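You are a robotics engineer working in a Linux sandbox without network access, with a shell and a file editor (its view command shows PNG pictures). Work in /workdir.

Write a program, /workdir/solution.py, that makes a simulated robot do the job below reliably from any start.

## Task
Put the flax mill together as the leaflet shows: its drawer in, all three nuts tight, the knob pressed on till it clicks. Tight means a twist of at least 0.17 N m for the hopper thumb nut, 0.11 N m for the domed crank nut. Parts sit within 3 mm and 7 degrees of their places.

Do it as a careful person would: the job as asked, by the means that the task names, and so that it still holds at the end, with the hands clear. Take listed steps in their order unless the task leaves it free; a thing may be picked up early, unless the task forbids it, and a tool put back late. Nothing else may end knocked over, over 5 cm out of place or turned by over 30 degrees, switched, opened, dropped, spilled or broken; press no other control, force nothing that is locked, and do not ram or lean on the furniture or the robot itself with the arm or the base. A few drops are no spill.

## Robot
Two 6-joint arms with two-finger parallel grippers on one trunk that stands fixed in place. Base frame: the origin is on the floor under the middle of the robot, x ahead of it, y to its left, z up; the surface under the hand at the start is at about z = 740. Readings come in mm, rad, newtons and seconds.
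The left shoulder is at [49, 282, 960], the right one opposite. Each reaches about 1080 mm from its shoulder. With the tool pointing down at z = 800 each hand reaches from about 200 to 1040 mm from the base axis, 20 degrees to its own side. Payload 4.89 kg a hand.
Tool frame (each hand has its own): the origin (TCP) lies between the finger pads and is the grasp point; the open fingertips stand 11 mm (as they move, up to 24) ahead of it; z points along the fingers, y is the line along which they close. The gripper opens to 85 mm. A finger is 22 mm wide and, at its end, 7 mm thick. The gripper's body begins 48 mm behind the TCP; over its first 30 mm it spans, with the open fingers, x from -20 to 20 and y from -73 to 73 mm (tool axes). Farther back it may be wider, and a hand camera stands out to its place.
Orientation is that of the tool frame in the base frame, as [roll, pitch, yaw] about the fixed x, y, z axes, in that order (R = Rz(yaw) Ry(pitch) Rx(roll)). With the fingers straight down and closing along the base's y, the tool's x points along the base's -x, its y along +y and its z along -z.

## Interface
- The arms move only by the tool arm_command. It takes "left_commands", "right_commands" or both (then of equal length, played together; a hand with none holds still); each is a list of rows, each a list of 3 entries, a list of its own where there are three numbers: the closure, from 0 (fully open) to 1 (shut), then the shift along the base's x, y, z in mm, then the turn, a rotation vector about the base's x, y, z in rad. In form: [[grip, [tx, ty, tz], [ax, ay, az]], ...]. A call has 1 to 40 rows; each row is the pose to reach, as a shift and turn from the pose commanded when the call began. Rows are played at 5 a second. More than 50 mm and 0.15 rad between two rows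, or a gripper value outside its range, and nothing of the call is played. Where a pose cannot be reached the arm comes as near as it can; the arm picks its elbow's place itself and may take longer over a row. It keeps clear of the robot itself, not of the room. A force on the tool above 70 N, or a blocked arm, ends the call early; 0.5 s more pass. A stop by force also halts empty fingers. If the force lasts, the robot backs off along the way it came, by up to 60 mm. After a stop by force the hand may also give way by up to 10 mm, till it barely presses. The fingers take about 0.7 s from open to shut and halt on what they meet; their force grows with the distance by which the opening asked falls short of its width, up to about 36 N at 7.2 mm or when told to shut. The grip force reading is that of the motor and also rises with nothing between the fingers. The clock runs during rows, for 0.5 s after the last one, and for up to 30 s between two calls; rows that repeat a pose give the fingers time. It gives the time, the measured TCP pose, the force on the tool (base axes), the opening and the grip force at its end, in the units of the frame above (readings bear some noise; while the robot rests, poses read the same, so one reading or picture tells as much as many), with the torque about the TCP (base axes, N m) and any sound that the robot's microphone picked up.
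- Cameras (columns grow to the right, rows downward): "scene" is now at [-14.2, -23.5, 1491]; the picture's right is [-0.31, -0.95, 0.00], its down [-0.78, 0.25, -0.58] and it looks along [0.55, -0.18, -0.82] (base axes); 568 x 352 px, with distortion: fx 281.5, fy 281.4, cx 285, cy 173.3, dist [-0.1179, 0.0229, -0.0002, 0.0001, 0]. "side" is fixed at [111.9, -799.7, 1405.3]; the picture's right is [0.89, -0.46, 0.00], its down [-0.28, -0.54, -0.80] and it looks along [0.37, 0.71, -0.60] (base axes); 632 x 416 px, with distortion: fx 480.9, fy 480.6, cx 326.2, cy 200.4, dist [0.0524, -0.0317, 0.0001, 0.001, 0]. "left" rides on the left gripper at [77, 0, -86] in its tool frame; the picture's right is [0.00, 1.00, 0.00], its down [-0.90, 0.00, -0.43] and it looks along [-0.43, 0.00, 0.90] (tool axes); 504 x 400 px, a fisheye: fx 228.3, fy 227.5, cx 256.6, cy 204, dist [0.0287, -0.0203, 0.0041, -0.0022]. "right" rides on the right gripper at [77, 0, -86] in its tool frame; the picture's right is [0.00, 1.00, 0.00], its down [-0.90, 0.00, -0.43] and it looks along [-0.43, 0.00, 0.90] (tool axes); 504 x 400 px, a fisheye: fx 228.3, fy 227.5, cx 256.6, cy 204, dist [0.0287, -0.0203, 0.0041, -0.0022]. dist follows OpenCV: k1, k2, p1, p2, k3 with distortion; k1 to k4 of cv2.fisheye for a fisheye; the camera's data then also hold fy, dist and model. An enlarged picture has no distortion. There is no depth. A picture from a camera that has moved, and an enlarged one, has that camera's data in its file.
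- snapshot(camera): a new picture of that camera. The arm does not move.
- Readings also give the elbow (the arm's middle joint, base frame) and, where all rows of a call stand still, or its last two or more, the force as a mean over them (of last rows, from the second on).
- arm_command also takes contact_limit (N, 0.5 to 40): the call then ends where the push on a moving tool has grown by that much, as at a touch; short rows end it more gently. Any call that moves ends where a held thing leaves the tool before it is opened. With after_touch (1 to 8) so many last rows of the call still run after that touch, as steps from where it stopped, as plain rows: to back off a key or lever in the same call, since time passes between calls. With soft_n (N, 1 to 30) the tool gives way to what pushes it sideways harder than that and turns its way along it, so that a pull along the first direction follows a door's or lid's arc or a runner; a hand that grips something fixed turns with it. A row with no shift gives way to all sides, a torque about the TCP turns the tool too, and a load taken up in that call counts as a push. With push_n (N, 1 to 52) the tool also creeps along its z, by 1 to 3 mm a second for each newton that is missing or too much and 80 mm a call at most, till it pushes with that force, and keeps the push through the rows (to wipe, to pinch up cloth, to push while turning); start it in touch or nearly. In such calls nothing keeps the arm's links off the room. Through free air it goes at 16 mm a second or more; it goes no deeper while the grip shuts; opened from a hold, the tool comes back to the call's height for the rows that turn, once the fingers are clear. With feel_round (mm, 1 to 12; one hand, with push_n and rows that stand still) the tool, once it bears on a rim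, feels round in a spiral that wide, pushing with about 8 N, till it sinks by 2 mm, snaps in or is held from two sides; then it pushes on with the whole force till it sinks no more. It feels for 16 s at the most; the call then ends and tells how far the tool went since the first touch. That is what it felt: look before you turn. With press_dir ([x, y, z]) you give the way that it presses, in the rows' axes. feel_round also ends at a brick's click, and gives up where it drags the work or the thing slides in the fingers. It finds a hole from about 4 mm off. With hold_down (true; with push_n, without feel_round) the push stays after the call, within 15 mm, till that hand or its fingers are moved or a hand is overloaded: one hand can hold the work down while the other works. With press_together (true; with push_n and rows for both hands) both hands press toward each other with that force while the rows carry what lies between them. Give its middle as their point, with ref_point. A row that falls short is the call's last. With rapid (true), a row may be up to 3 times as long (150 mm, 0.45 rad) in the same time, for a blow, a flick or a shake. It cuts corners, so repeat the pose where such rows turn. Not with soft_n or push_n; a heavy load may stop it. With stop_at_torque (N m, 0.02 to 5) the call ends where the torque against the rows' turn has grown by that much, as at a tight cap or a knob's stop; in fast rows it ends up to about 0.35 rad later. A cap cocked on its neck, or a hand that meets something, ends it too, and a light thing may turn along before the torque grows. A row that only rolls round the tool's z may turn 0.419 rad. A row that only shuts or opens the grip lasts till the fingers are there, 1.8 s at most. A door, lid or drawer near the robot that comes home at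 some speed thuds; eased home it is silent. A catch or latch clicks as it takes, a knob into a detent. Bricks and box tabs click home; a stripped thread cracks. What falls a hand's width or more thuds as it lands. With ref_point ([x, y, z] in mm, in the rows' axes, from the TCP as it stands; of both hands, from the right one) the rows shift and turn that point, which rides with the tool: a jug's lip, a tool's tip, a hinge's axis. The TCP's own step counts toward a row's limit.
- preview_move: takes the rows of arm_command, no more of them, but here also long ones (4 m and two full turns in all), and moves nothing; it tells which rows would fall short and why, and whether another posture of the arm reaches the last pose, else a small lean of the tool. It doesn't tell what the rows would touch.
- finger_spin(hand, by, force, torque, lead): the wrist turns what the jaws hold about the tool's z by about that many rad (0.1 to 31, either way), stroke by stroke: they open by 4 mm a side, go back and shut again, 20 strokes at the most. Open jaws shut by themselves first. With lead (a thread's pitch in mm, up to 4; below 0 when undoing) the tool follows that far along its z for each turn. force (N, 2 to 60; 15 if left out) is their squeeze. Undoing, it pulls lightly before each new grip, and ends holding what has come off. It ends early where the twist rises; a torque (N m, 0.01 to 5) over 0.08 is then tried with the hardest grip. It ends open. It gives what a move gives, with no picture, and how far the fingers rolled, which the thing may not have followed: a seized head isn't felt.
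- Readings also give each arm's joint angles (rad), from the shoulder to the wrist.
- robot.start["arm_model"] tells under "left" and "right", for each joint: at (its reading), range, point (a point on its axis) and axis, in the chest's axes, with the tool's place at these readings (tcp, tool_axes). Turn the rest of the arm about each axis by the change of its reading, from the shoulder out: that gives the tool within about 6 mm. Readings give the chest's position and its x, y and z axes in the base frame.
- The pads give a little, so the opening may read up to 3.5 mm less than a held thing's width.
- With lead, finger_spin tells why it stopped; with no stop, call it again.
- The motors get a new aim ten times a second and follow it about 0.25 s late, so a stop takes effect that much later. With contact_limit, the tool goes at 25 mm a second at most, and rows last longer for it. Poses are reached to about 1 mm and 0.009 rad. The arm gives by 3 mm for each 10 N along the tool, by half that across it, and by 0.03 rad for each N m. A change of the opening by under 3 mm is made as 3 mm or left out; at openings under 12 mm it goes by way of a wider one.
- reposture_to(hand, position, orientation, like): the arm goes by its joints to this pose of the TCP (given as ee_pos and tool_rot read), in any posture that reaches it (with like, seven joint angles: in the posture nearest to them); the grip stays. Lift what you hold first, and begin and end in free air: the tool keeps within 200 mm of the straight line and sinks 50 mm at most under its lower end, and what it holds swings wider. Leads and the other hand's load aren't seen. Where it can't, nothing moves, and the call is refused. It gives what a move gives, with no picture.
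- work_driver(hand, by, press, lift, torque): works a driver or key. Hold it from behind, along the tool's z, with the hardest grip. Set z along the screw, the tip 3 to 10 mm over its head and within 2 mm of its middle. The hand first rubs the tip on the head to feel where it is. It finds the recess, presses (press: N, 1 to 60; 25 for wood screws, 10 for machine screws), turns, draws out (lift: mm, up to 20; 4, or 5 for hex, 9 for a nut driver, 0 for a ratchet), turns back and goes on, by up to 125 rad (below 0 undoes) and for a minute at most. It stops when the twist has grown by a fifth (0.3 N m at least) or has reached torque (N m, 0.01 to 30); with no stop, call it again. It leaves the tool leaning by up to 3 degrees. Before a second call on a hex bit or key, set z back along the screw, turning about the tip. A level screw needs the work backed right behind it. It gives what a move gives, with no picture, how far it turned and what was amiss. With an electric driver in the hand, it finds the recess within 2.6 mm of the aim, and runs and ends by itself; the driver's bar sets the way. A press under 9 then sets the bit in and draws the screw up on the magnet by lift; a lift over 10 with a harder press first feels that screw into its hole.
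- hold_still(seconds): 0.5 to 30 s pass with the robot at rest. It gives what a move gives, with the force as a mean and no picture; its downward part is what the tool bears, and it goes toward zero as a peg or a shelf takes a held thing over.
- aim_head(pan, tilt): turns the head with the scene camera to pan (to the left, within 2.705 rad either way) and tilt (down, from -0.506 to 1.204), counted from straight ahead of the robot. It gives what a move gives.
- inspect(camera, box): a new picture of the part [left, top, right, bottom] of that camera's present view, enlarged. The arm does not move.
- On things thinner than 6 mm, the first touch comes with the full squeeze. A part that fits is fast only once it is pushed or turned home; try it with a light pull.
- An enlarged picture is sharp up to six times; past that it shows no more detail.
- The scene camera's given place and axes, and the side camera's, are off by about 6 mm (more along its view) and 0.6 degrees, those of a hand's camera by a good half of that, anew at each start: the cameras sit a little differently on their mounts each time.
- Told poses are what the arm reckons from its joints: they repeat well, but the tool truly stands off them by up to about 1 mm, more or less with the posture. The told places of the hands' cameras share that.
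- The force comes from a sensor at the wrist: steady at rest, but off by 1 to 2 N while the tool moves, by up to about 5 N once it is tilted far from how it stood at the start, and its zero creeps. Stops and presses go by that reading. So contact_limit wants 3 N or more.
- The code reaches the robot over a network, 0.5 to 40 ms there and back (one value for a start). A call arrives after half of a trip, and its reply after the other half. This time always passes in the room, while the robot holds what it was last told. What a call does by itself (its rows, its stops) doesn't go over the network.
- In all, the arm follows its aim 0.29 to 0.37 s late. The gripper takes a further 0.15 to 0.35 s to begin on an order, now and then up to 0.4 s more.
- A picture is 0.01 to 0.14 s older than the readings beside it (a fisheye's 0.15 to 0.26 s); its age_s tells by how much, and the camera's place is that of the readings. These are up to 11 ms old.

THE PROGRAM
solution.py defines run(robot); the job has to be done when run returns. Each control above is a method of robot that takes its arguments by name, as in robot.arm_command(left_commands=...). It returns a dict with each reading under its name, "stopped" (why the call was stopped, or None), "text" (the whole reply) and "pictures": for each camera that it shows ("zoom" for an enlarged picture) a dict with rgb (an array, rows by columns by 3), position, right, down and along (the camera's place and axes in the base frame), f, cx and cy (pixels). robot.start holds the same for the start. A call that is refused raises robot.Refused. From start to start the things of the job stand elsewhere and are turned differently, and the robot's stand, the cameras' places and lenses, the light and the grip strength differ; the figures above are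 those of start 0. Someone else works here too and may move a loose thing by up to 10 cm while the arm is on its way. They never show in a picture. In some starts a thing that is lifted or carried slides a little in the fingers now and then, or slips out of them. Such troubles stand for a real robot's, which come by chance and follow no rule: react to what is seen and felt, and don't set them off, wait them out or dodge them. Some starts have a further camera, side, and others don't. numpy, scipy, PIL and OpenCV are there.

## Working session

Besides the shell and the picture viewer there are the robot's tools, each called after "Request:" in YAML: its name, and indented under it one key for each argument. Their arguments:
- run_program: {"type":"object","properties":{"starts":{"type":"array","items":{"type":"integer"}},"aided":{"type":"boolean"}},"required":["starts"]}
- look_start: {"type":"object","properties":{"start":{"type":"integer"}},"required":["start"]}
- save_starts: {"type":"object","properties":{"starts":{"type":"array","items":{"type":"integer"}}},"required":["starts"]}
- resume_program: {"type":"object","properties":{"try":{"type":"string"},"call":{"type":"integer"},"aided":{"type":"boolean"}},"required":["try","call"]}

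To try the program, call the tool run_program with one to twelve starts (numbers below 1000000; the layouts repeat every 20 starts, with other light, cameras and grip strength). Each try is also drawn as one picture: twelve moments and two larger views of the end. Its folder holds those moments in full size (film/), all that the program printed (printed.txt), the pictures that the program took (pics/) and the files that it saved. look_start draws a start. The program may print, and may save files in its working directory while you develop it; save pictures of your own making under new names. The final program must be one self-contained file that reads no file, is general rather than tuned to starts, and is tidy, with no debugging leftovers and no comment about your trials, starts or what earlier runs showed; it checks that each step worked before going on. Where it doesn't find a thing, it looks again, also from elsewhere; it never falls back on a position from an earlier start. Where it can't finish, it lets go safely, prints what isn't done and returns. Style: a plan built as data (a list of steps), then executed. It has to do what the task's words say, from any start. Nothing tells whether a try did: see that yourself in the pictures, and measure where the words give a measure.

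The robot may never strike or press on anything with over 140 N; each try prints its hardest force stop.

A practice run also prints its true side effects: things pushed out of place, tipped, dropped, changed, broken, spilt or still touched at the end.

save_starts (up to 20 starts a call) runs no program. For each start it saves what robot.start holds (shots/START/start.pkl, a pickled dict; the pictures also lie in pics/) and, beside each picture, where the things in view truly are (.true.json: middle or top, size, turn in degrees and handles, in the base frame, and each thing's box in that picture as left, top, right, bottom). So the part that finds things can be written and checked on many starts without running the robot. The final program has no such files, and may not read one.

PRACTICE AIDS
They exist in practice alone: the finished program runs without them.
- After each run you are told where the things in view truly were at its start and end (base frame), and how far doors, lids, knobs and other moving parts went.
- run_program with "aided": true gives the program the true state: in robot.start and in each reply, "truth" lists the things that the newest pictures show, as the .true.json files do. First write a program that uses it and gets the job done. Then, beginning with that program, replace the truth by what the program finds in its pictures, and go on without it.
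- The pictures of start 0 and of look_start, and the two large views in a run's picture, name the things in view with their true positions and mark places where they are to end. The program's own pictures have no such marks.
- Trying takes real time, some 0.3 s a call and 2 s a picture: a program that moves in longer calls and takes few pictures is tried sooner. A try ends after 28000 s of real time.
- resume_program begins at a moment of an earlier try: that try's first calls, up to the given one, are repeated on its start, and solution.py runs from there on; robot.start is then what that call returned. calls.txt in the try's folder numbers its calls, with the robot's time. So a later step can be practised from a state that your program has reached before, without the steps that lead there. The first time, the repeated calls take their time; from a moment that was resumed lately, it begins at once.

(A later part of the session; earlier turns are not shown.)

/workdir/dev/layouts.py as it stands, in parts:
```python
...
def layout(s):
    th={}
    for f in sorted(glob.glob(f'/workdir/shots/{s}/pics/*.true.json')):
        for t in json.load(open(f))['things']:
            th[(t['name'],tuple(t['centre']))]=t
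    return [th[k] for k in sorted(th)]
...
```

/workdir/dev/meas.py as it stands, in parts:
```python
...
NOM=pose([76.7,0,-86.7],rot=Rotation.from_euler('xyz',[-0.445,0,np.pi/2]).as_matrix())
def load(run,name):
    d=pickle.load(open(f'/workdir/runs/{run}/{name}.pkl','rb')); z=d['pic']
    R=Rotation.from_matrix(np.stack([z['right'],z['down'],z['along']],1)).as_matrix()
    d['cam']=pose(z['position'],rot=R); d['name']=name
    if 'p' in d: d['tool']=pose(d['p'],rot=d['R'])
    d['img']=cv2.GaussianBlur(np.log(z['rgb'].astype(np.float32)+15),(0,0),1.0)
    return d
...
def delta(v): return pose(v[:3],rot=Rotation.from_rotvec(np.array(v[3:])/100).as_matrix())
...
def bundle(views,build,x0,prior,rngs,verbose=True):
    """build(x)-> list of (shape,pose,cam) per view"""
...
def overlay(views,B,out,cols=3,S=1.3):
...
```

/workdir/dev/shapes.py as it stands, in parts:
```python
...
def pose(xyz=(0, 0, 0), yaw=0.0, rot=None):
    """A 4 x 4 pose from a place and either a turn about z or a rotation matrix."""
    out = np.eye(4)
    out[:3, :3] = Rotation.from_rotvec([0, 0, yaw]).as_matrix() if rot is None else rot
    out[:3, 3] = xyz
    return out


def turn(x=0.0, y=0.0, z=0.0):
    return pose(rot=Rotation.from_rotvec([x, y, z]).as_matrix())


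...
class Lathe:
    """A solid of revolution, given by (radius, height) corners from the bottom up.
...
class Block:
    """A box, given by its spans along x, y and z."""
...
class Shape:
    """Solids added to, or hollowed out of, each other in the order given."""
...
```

View /workdir/pics/o.png

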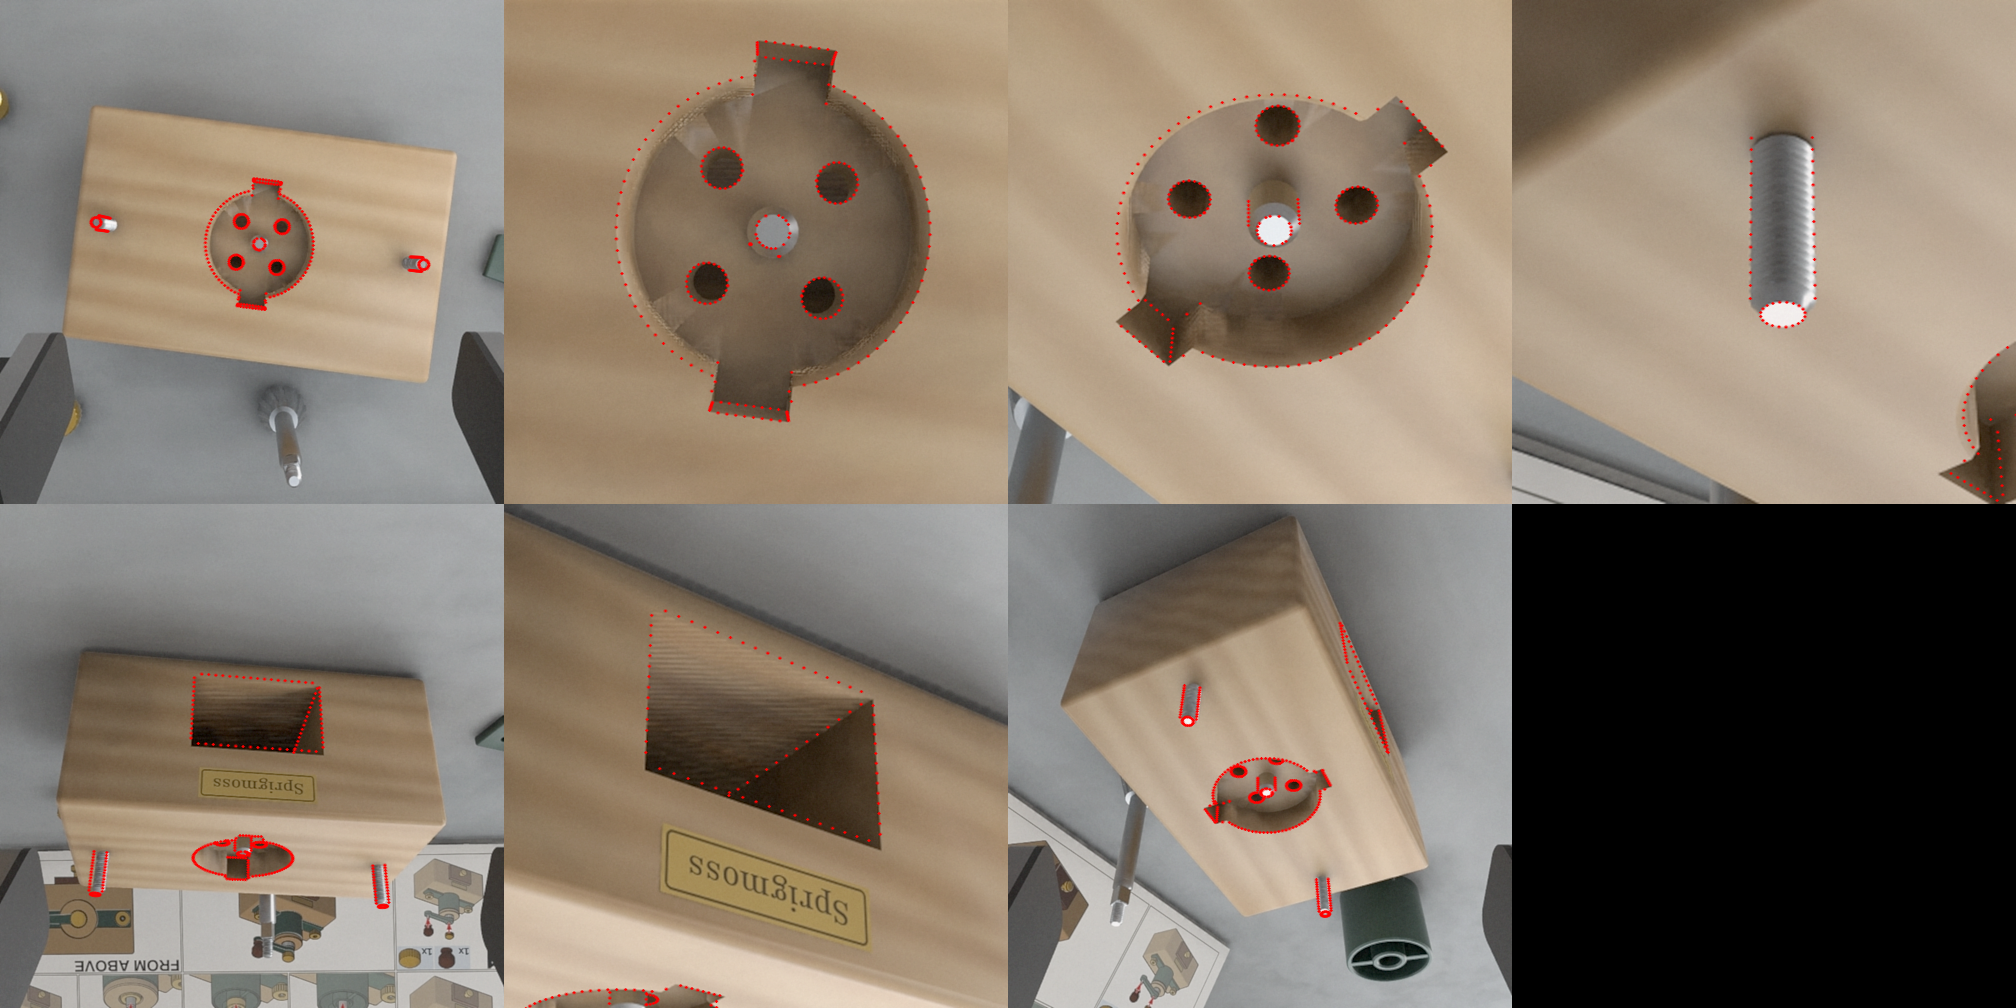

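```bash
cd /workdir/dev; cat > pm.py <<'E'
from meas import *
from functools import lru_cache
class D(dict): __getattr__=dict.__getitem__
def body(p):
    H=p.H
    S=[Block('wood',(-82,82),(-p.Y,p.Y),(0,H)),
       Lathe('wood',[(p.pr,H-p.dep,0),(p.pr,H-p.pc,0),(p.pr+p.pc,H),(p.pr+p.pc,H+1,0)],hollow=True),
       Block('wood',(-p.nw,p.nw),(-p.nl,p.nl),(H-p.dep,H),True),
       Block('wood',(-p.sw,p.sw),(-p.Y,40),(p.s0,p.s1),True),
       Lathe('steel',[(p.pinr,H-p.dep-1,0),(p.pinr,p.pinh-1.4,0),(p.pint,p.pinh)])]
    for k in(-1,1):
        S.append(Lathe('steel',[(p.sr,H-1,0),(p.sr,p.top-1,0),(p.st,p.top)],pose([k*p.sx,0,0])))
        for m in(-1,1): S.append(Lathe('wood',[(p.hr,H-p.dep-8,0),(p.hr,H-p.dep)],pose([k*p.ho,m*p.ho,0]),hollow=True))
    sh=Shape(*S)
    P=sh.points; outer=((abs(P[:,0])>82-.01)*1+(abs(P[:,1])>p.Y-.01)+(P[:,2]>H-.01)+(P[:,2]<.01))>=2
    sh.points=P[~outer]; sh.tangents=sh.tangents[~outer]
    return sh
def bore(r,c,h,low=-1): return Lathe('x',[(r,low,0),(r,h-c),(r+c,h),(r+c,h+1,0)],hollow=True)
def cover(p): return Shape(Lathe('wood',[(p.R,0.5,0),(p.R,p.h-p.c),(p.R-p.c,p.h)]),bore(p.r,p.ci,p.h))
def ring(p): return Shape(Lathe('s',[(p.R,0.5,0),(p.R,p.h-p.c),(p.R-p.c,p.h)]),Block('s',(-p.w,p.w),(-p.l,p.l),(p.z0,p.lh)),Lathe('s',[(p.rb,-.01,0),(p.r,p.h),(p.r,p.h+1,0)],hollow=True))
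def bush(p): return Shape(Lathe('b',[(p.rs,0.5,0),(p.rs,p.z1,0),(p.R,p.z1+.01),(p.R,p.h-p.c),(p.R-p.c,p.h)]),bore(p.r,p.ci,p.h))
def collar(p): return Shape(Lathe('b',[(p.R,0.8,0),(p.R,p.h-1,0),(p.rt,p.h)]),bore(p.r,p.ci,p.h))
def nut(p): return Shape(Lathe('b',[(p.rs,0.5,0),(p.rs,p.z1,0),(p.R,p.z1+.01),(p.R,p.h-1,0),(p.rt,p.h)]),bore(p.r,p.ci,p.h))
def dome(p): return Shape(Lathe('b',[(p.rb,p.z0),(p.R,p.z0+1,0),(p.R,p.z1),(p.r2,p.z2,0),(p.r3,p.h,0)]))
def knob(p): return Shape(Lathe('b',[(p.r0,p.z0),(p.r0,p.z1,0),(p.rn,p.z2,0),(p.r3,p.z3,0),(p.R,p.z4),(p.R,p.z5),(p.r6,p.z6),(p.rt,p.h)]))
def crank(p): return Shape(Lathe('g',[(p.R,0.3,0),(p.R,p.h)]),Lathe('g',[(p.r,0.3,0),(p.r,p.h)],pose([p.L,0,0])),
    Block('g',(0,p.L),(-p.w0,0),(0.3,p.h),frame=turn(z=p.a)),Block('g',(0,p.L),(0,p.w0),(0.3,p.h),frame=turn(z=-p.a)),
    Block('g',(-p.s,p.s),(-p.s,p.s),(0,p.h),True),Lathe('s',[(p.pr,p.h-1,0),(p.pr,p.top-1,0),(p.pt,p.top)],pose([p.L,0,0])))
def spindle(p): return Shape(Lathe('s',[(p.R,0.3,0),(p.R,2,0),(p.rc,p.zc),(p.r,p.zc+.01,0),(p.r,p.z1,0)]),Block('s',(-p.s,p.s),(-p.s,p.s),(p.z1-3,p.z2)),Lathe('s',[(p.tr,p.z2-1,0),(p.tr,p.h-1,0),(p.tt,p.h)]))
def hopper(p): return Shape(Lathe('g',[(p.R,0.3,0),(p.R,p.h-p.c),(p.R-p.c,p.h)]),Block('g',(-p.L,p.L),(-p.w,p.w),(0.3,p.t)),Lathe('g',[(p.r,-1,0),(p.r,p.h),(p.r,p.h+1,0)],hollow=True),
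    Block('g',(-p.sw,p.sw),(-26,26),(p.h-8,p.sh)),Lathe('g',[(p.hr,p.h-12,0),(p.hr,p.hh-.7),(p.hr-.7,p.hh)]),bore(p.br,p.bc,p.hh,20),*[Lathe('g',[(p.wr,-1,0),(p.wr,p.t)],pose([k*p.sx,0,0]),True) for k in(-1,1)])
def drawer(p): return Shape(Block('w',(-p.w,p.w),(0,p.L),(0.3,p.h)),Block('w',(-p.wi,p.wi),(p.y0,p.y1),(p.f,p.h),True),Block('r',(-p.W,p.W),(-p.t,0),(0.3,p.H)),
    Lathe('b',[(p.kr,p.t-1,0),(p.kr,p.k0,0),(p.kR,p.k0+.01),(p.kR,p.k1),(p.kt,p.k2)],pose([0,0,p.kz])@turn(x=np.pi/2)))
PM={'mill body':(body,dict(H=78,sx=66,pr=21.5,pc=1.7,nw=6,nl=28,dep=12,pinh=75.3,sw=28.8,s0=10,s1=47.6,hr=3.3,ho=9.3,top=98.5,Y=52,pinr=3.9,pint=2.6,sr=2.9,st=2.0),['body_'+i for i in 'abcdefg']),
'hopper cover':(cover,dict(R=28,c=1.1,r=11.2,ci=1.2,h=9),['cal%d'%i for i in range(8)]),
'burr ring':(ring,dict(R=21,h=22,c=.8,w=5,l=27.3,z0=.5,lh=11,rb=15,r=17.7),['burr_ring_'+i for i in 'ab']),
'flanged bush':(bush,dict(rs=6.8,z1=10,R=10.5,h=21,c=1,r=5.3,ci=.8),['flanged_bush_'+i for i in 'ab']),
'spacer collar':(collar,dict(R=13,h=11,rt=12.4,r=5.3,ci=1),['spacer_collar_'+i for i in 'abc']),
'hopper thumb nut':(nut,dict(rs=7,z1=3,R=11,h=14,rt=10.3,r=3.1,ci=.9),['hopper_thumb_nut_'+i for i in 'abc']),
'domed crank nut':(dome,dict(rb=11.3,z0=.3,R=11.8,z1=13,r2=8,z2=16.5,r3=3,h=18),['domed_crank_nut_'+i for i in 'ab']),
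'crank knob':(knob,dict(r0=9.5,z0=.8,z1=4,rn=8,z2=8,r3=12,z3=13.5,R=13.9,z4=17,z5=26,r6=11,z6=30,rt=5.5,h=33),['crank_knob_'+i for i in 'abc']),
'mill crank':(crank,dict(R=10.2,h=10,r=8.7,L=72,w0=7,a=0.02,s=3.7,pr=3.2,top=25,pt=2.3),['mill_crank_'+i for i in 'ab']),
'burr spindle':(spindle,dict(R=13.3,rc=7,zc=22,r=5,z1=82,s=3.5,z2=92,tr=2.9,tt=2,h=104),['spin_'+i for i in 'abcd']),
'mill hopper':(hopper,dict(R=28,h=52,c=.8,L=78,w=11,t=5,r=25.2,sw=2,sh=51,hr=10,hh=52,br=7,bc=.8,wr=3.5,sx=66),['hop_'+i for i in 'abcd']),
'meal drawer':(drawer,dict(w=28,L=90,h=36,wi=23,y0=5,y1=85,f=4,W=34,t=10,H=43,kr=4.5,k0=17,kR=9,k1=26,kt=6,k2=30,kz=21),['drw_'+i for i in 'abcd'])}
OFF={'mill crank':(-35.3,0),'meal drawer':(0,-30)}
def truepose(t):
    F=pose(t['centre'][:2]+[740],np.radians(t['yaw']))@pose(list(OFF.get(t['name'],(0,0)))+[0]); return list(F[:3,3])+[t['yaw']]
E
cat > m3.py <<'E'
from pm import *
import os
T={t['name']:t for t in layout(3)}; T['hopper thumb nut']=[t for t in layout(3) if t['centre'][:2]==[679,-178]][0]
M=[-1.05,2.1,-2.2,.25,-0.18,0.4]
AV=[];AB=[]
for name in sys.argv[1:]:
    name=[k for k in PM if k.endswith(name)][0]
    fn,p0,vs=PM[name]; V=[load('004_start3',v) for v in vs]; keys=list(p0)
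    f=lru_cache(50)(lambda t:fn(D(zip(keys,t))))
    def build(x):
        sh=f(tuple(x[4:])); F=pose(x[:3],np.radians(x[3]))
        return [(sh,F,d['tool']@NOM@delta(M)) for d in V]
    x=truepose(T[name])+list(p0.values()); x[1]+=1
    x,s=bundle(V,build,x,[2,2,.01,1]+[1e-4]*len(keys),[2,1.5,1.5,1],False)
    print(name,x[:4],truepose(T[name]))
    AV+=V; AB+=build(x)
overlay(AV,AB,'/workdir/pics/o.png',4,1)
E
python3 m3.py ring bush collar 'thumb nut' 'crank nut'; cp ../pics/o.png ../pics/o1.png;  python3 m3.py knob 'mill crank' spindle 'mill hopper' drawer
```

```text
burr ring [ 377.042  -24.554  739.995 -153.112] [np.float64(377.0), np.float64(-25.0), np.float64(740.0), -154.0]
flanged bush [ 503.609 -215.066  739.996   20.   ] [np.float64(504.0), np.float64(-216.0), np.float64(740.0), 20.0]
spacer collar [ 513.395 -337.452  739.995  176.   ] [np.float64(513.0), np.float64(-338.0), np.float64(740.0), 176.0]
hopper thumb nut [ 678.05  -176.875  739.992   75.   ] [np.float64(679.0), np.float64(-178.0), np.float64(740.0), 75.0]
domed crank nut [ 544.551 -232.604  739.999    1.   ] [np.float64(545.0), np.float64(-233.0), np.float64(740.0), 1.0]
crank knob [ 594.512 -310.795  739.998  165.   ] [np.float64(596.0), np.float64(-311.0), np.float64(740.0), 165.0]
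mill crank [ 377.671 -383.171  739.999   84.785] [np.float64(377.92340228100767), np.float64(-383.1656728426386), np.float64(740.0), 85.0]
burr spindle [678.003 -51.828 740.     14.625] [np.float64(679.0), np.float64(-52.0), np.float64(740.0), 14.0]
mill hopper [ 615.955  140.469  740.001 -109.37 ] [np.float64(616.0), np.float64(140.0), np.float64(740.0), -110.0]
meal drawer [ 457.616  243.111  739.999 -175.997] [np.float64(457.90730578767625), np.float64(241.92692150779473), np.float64(740.0), -176.0]
```

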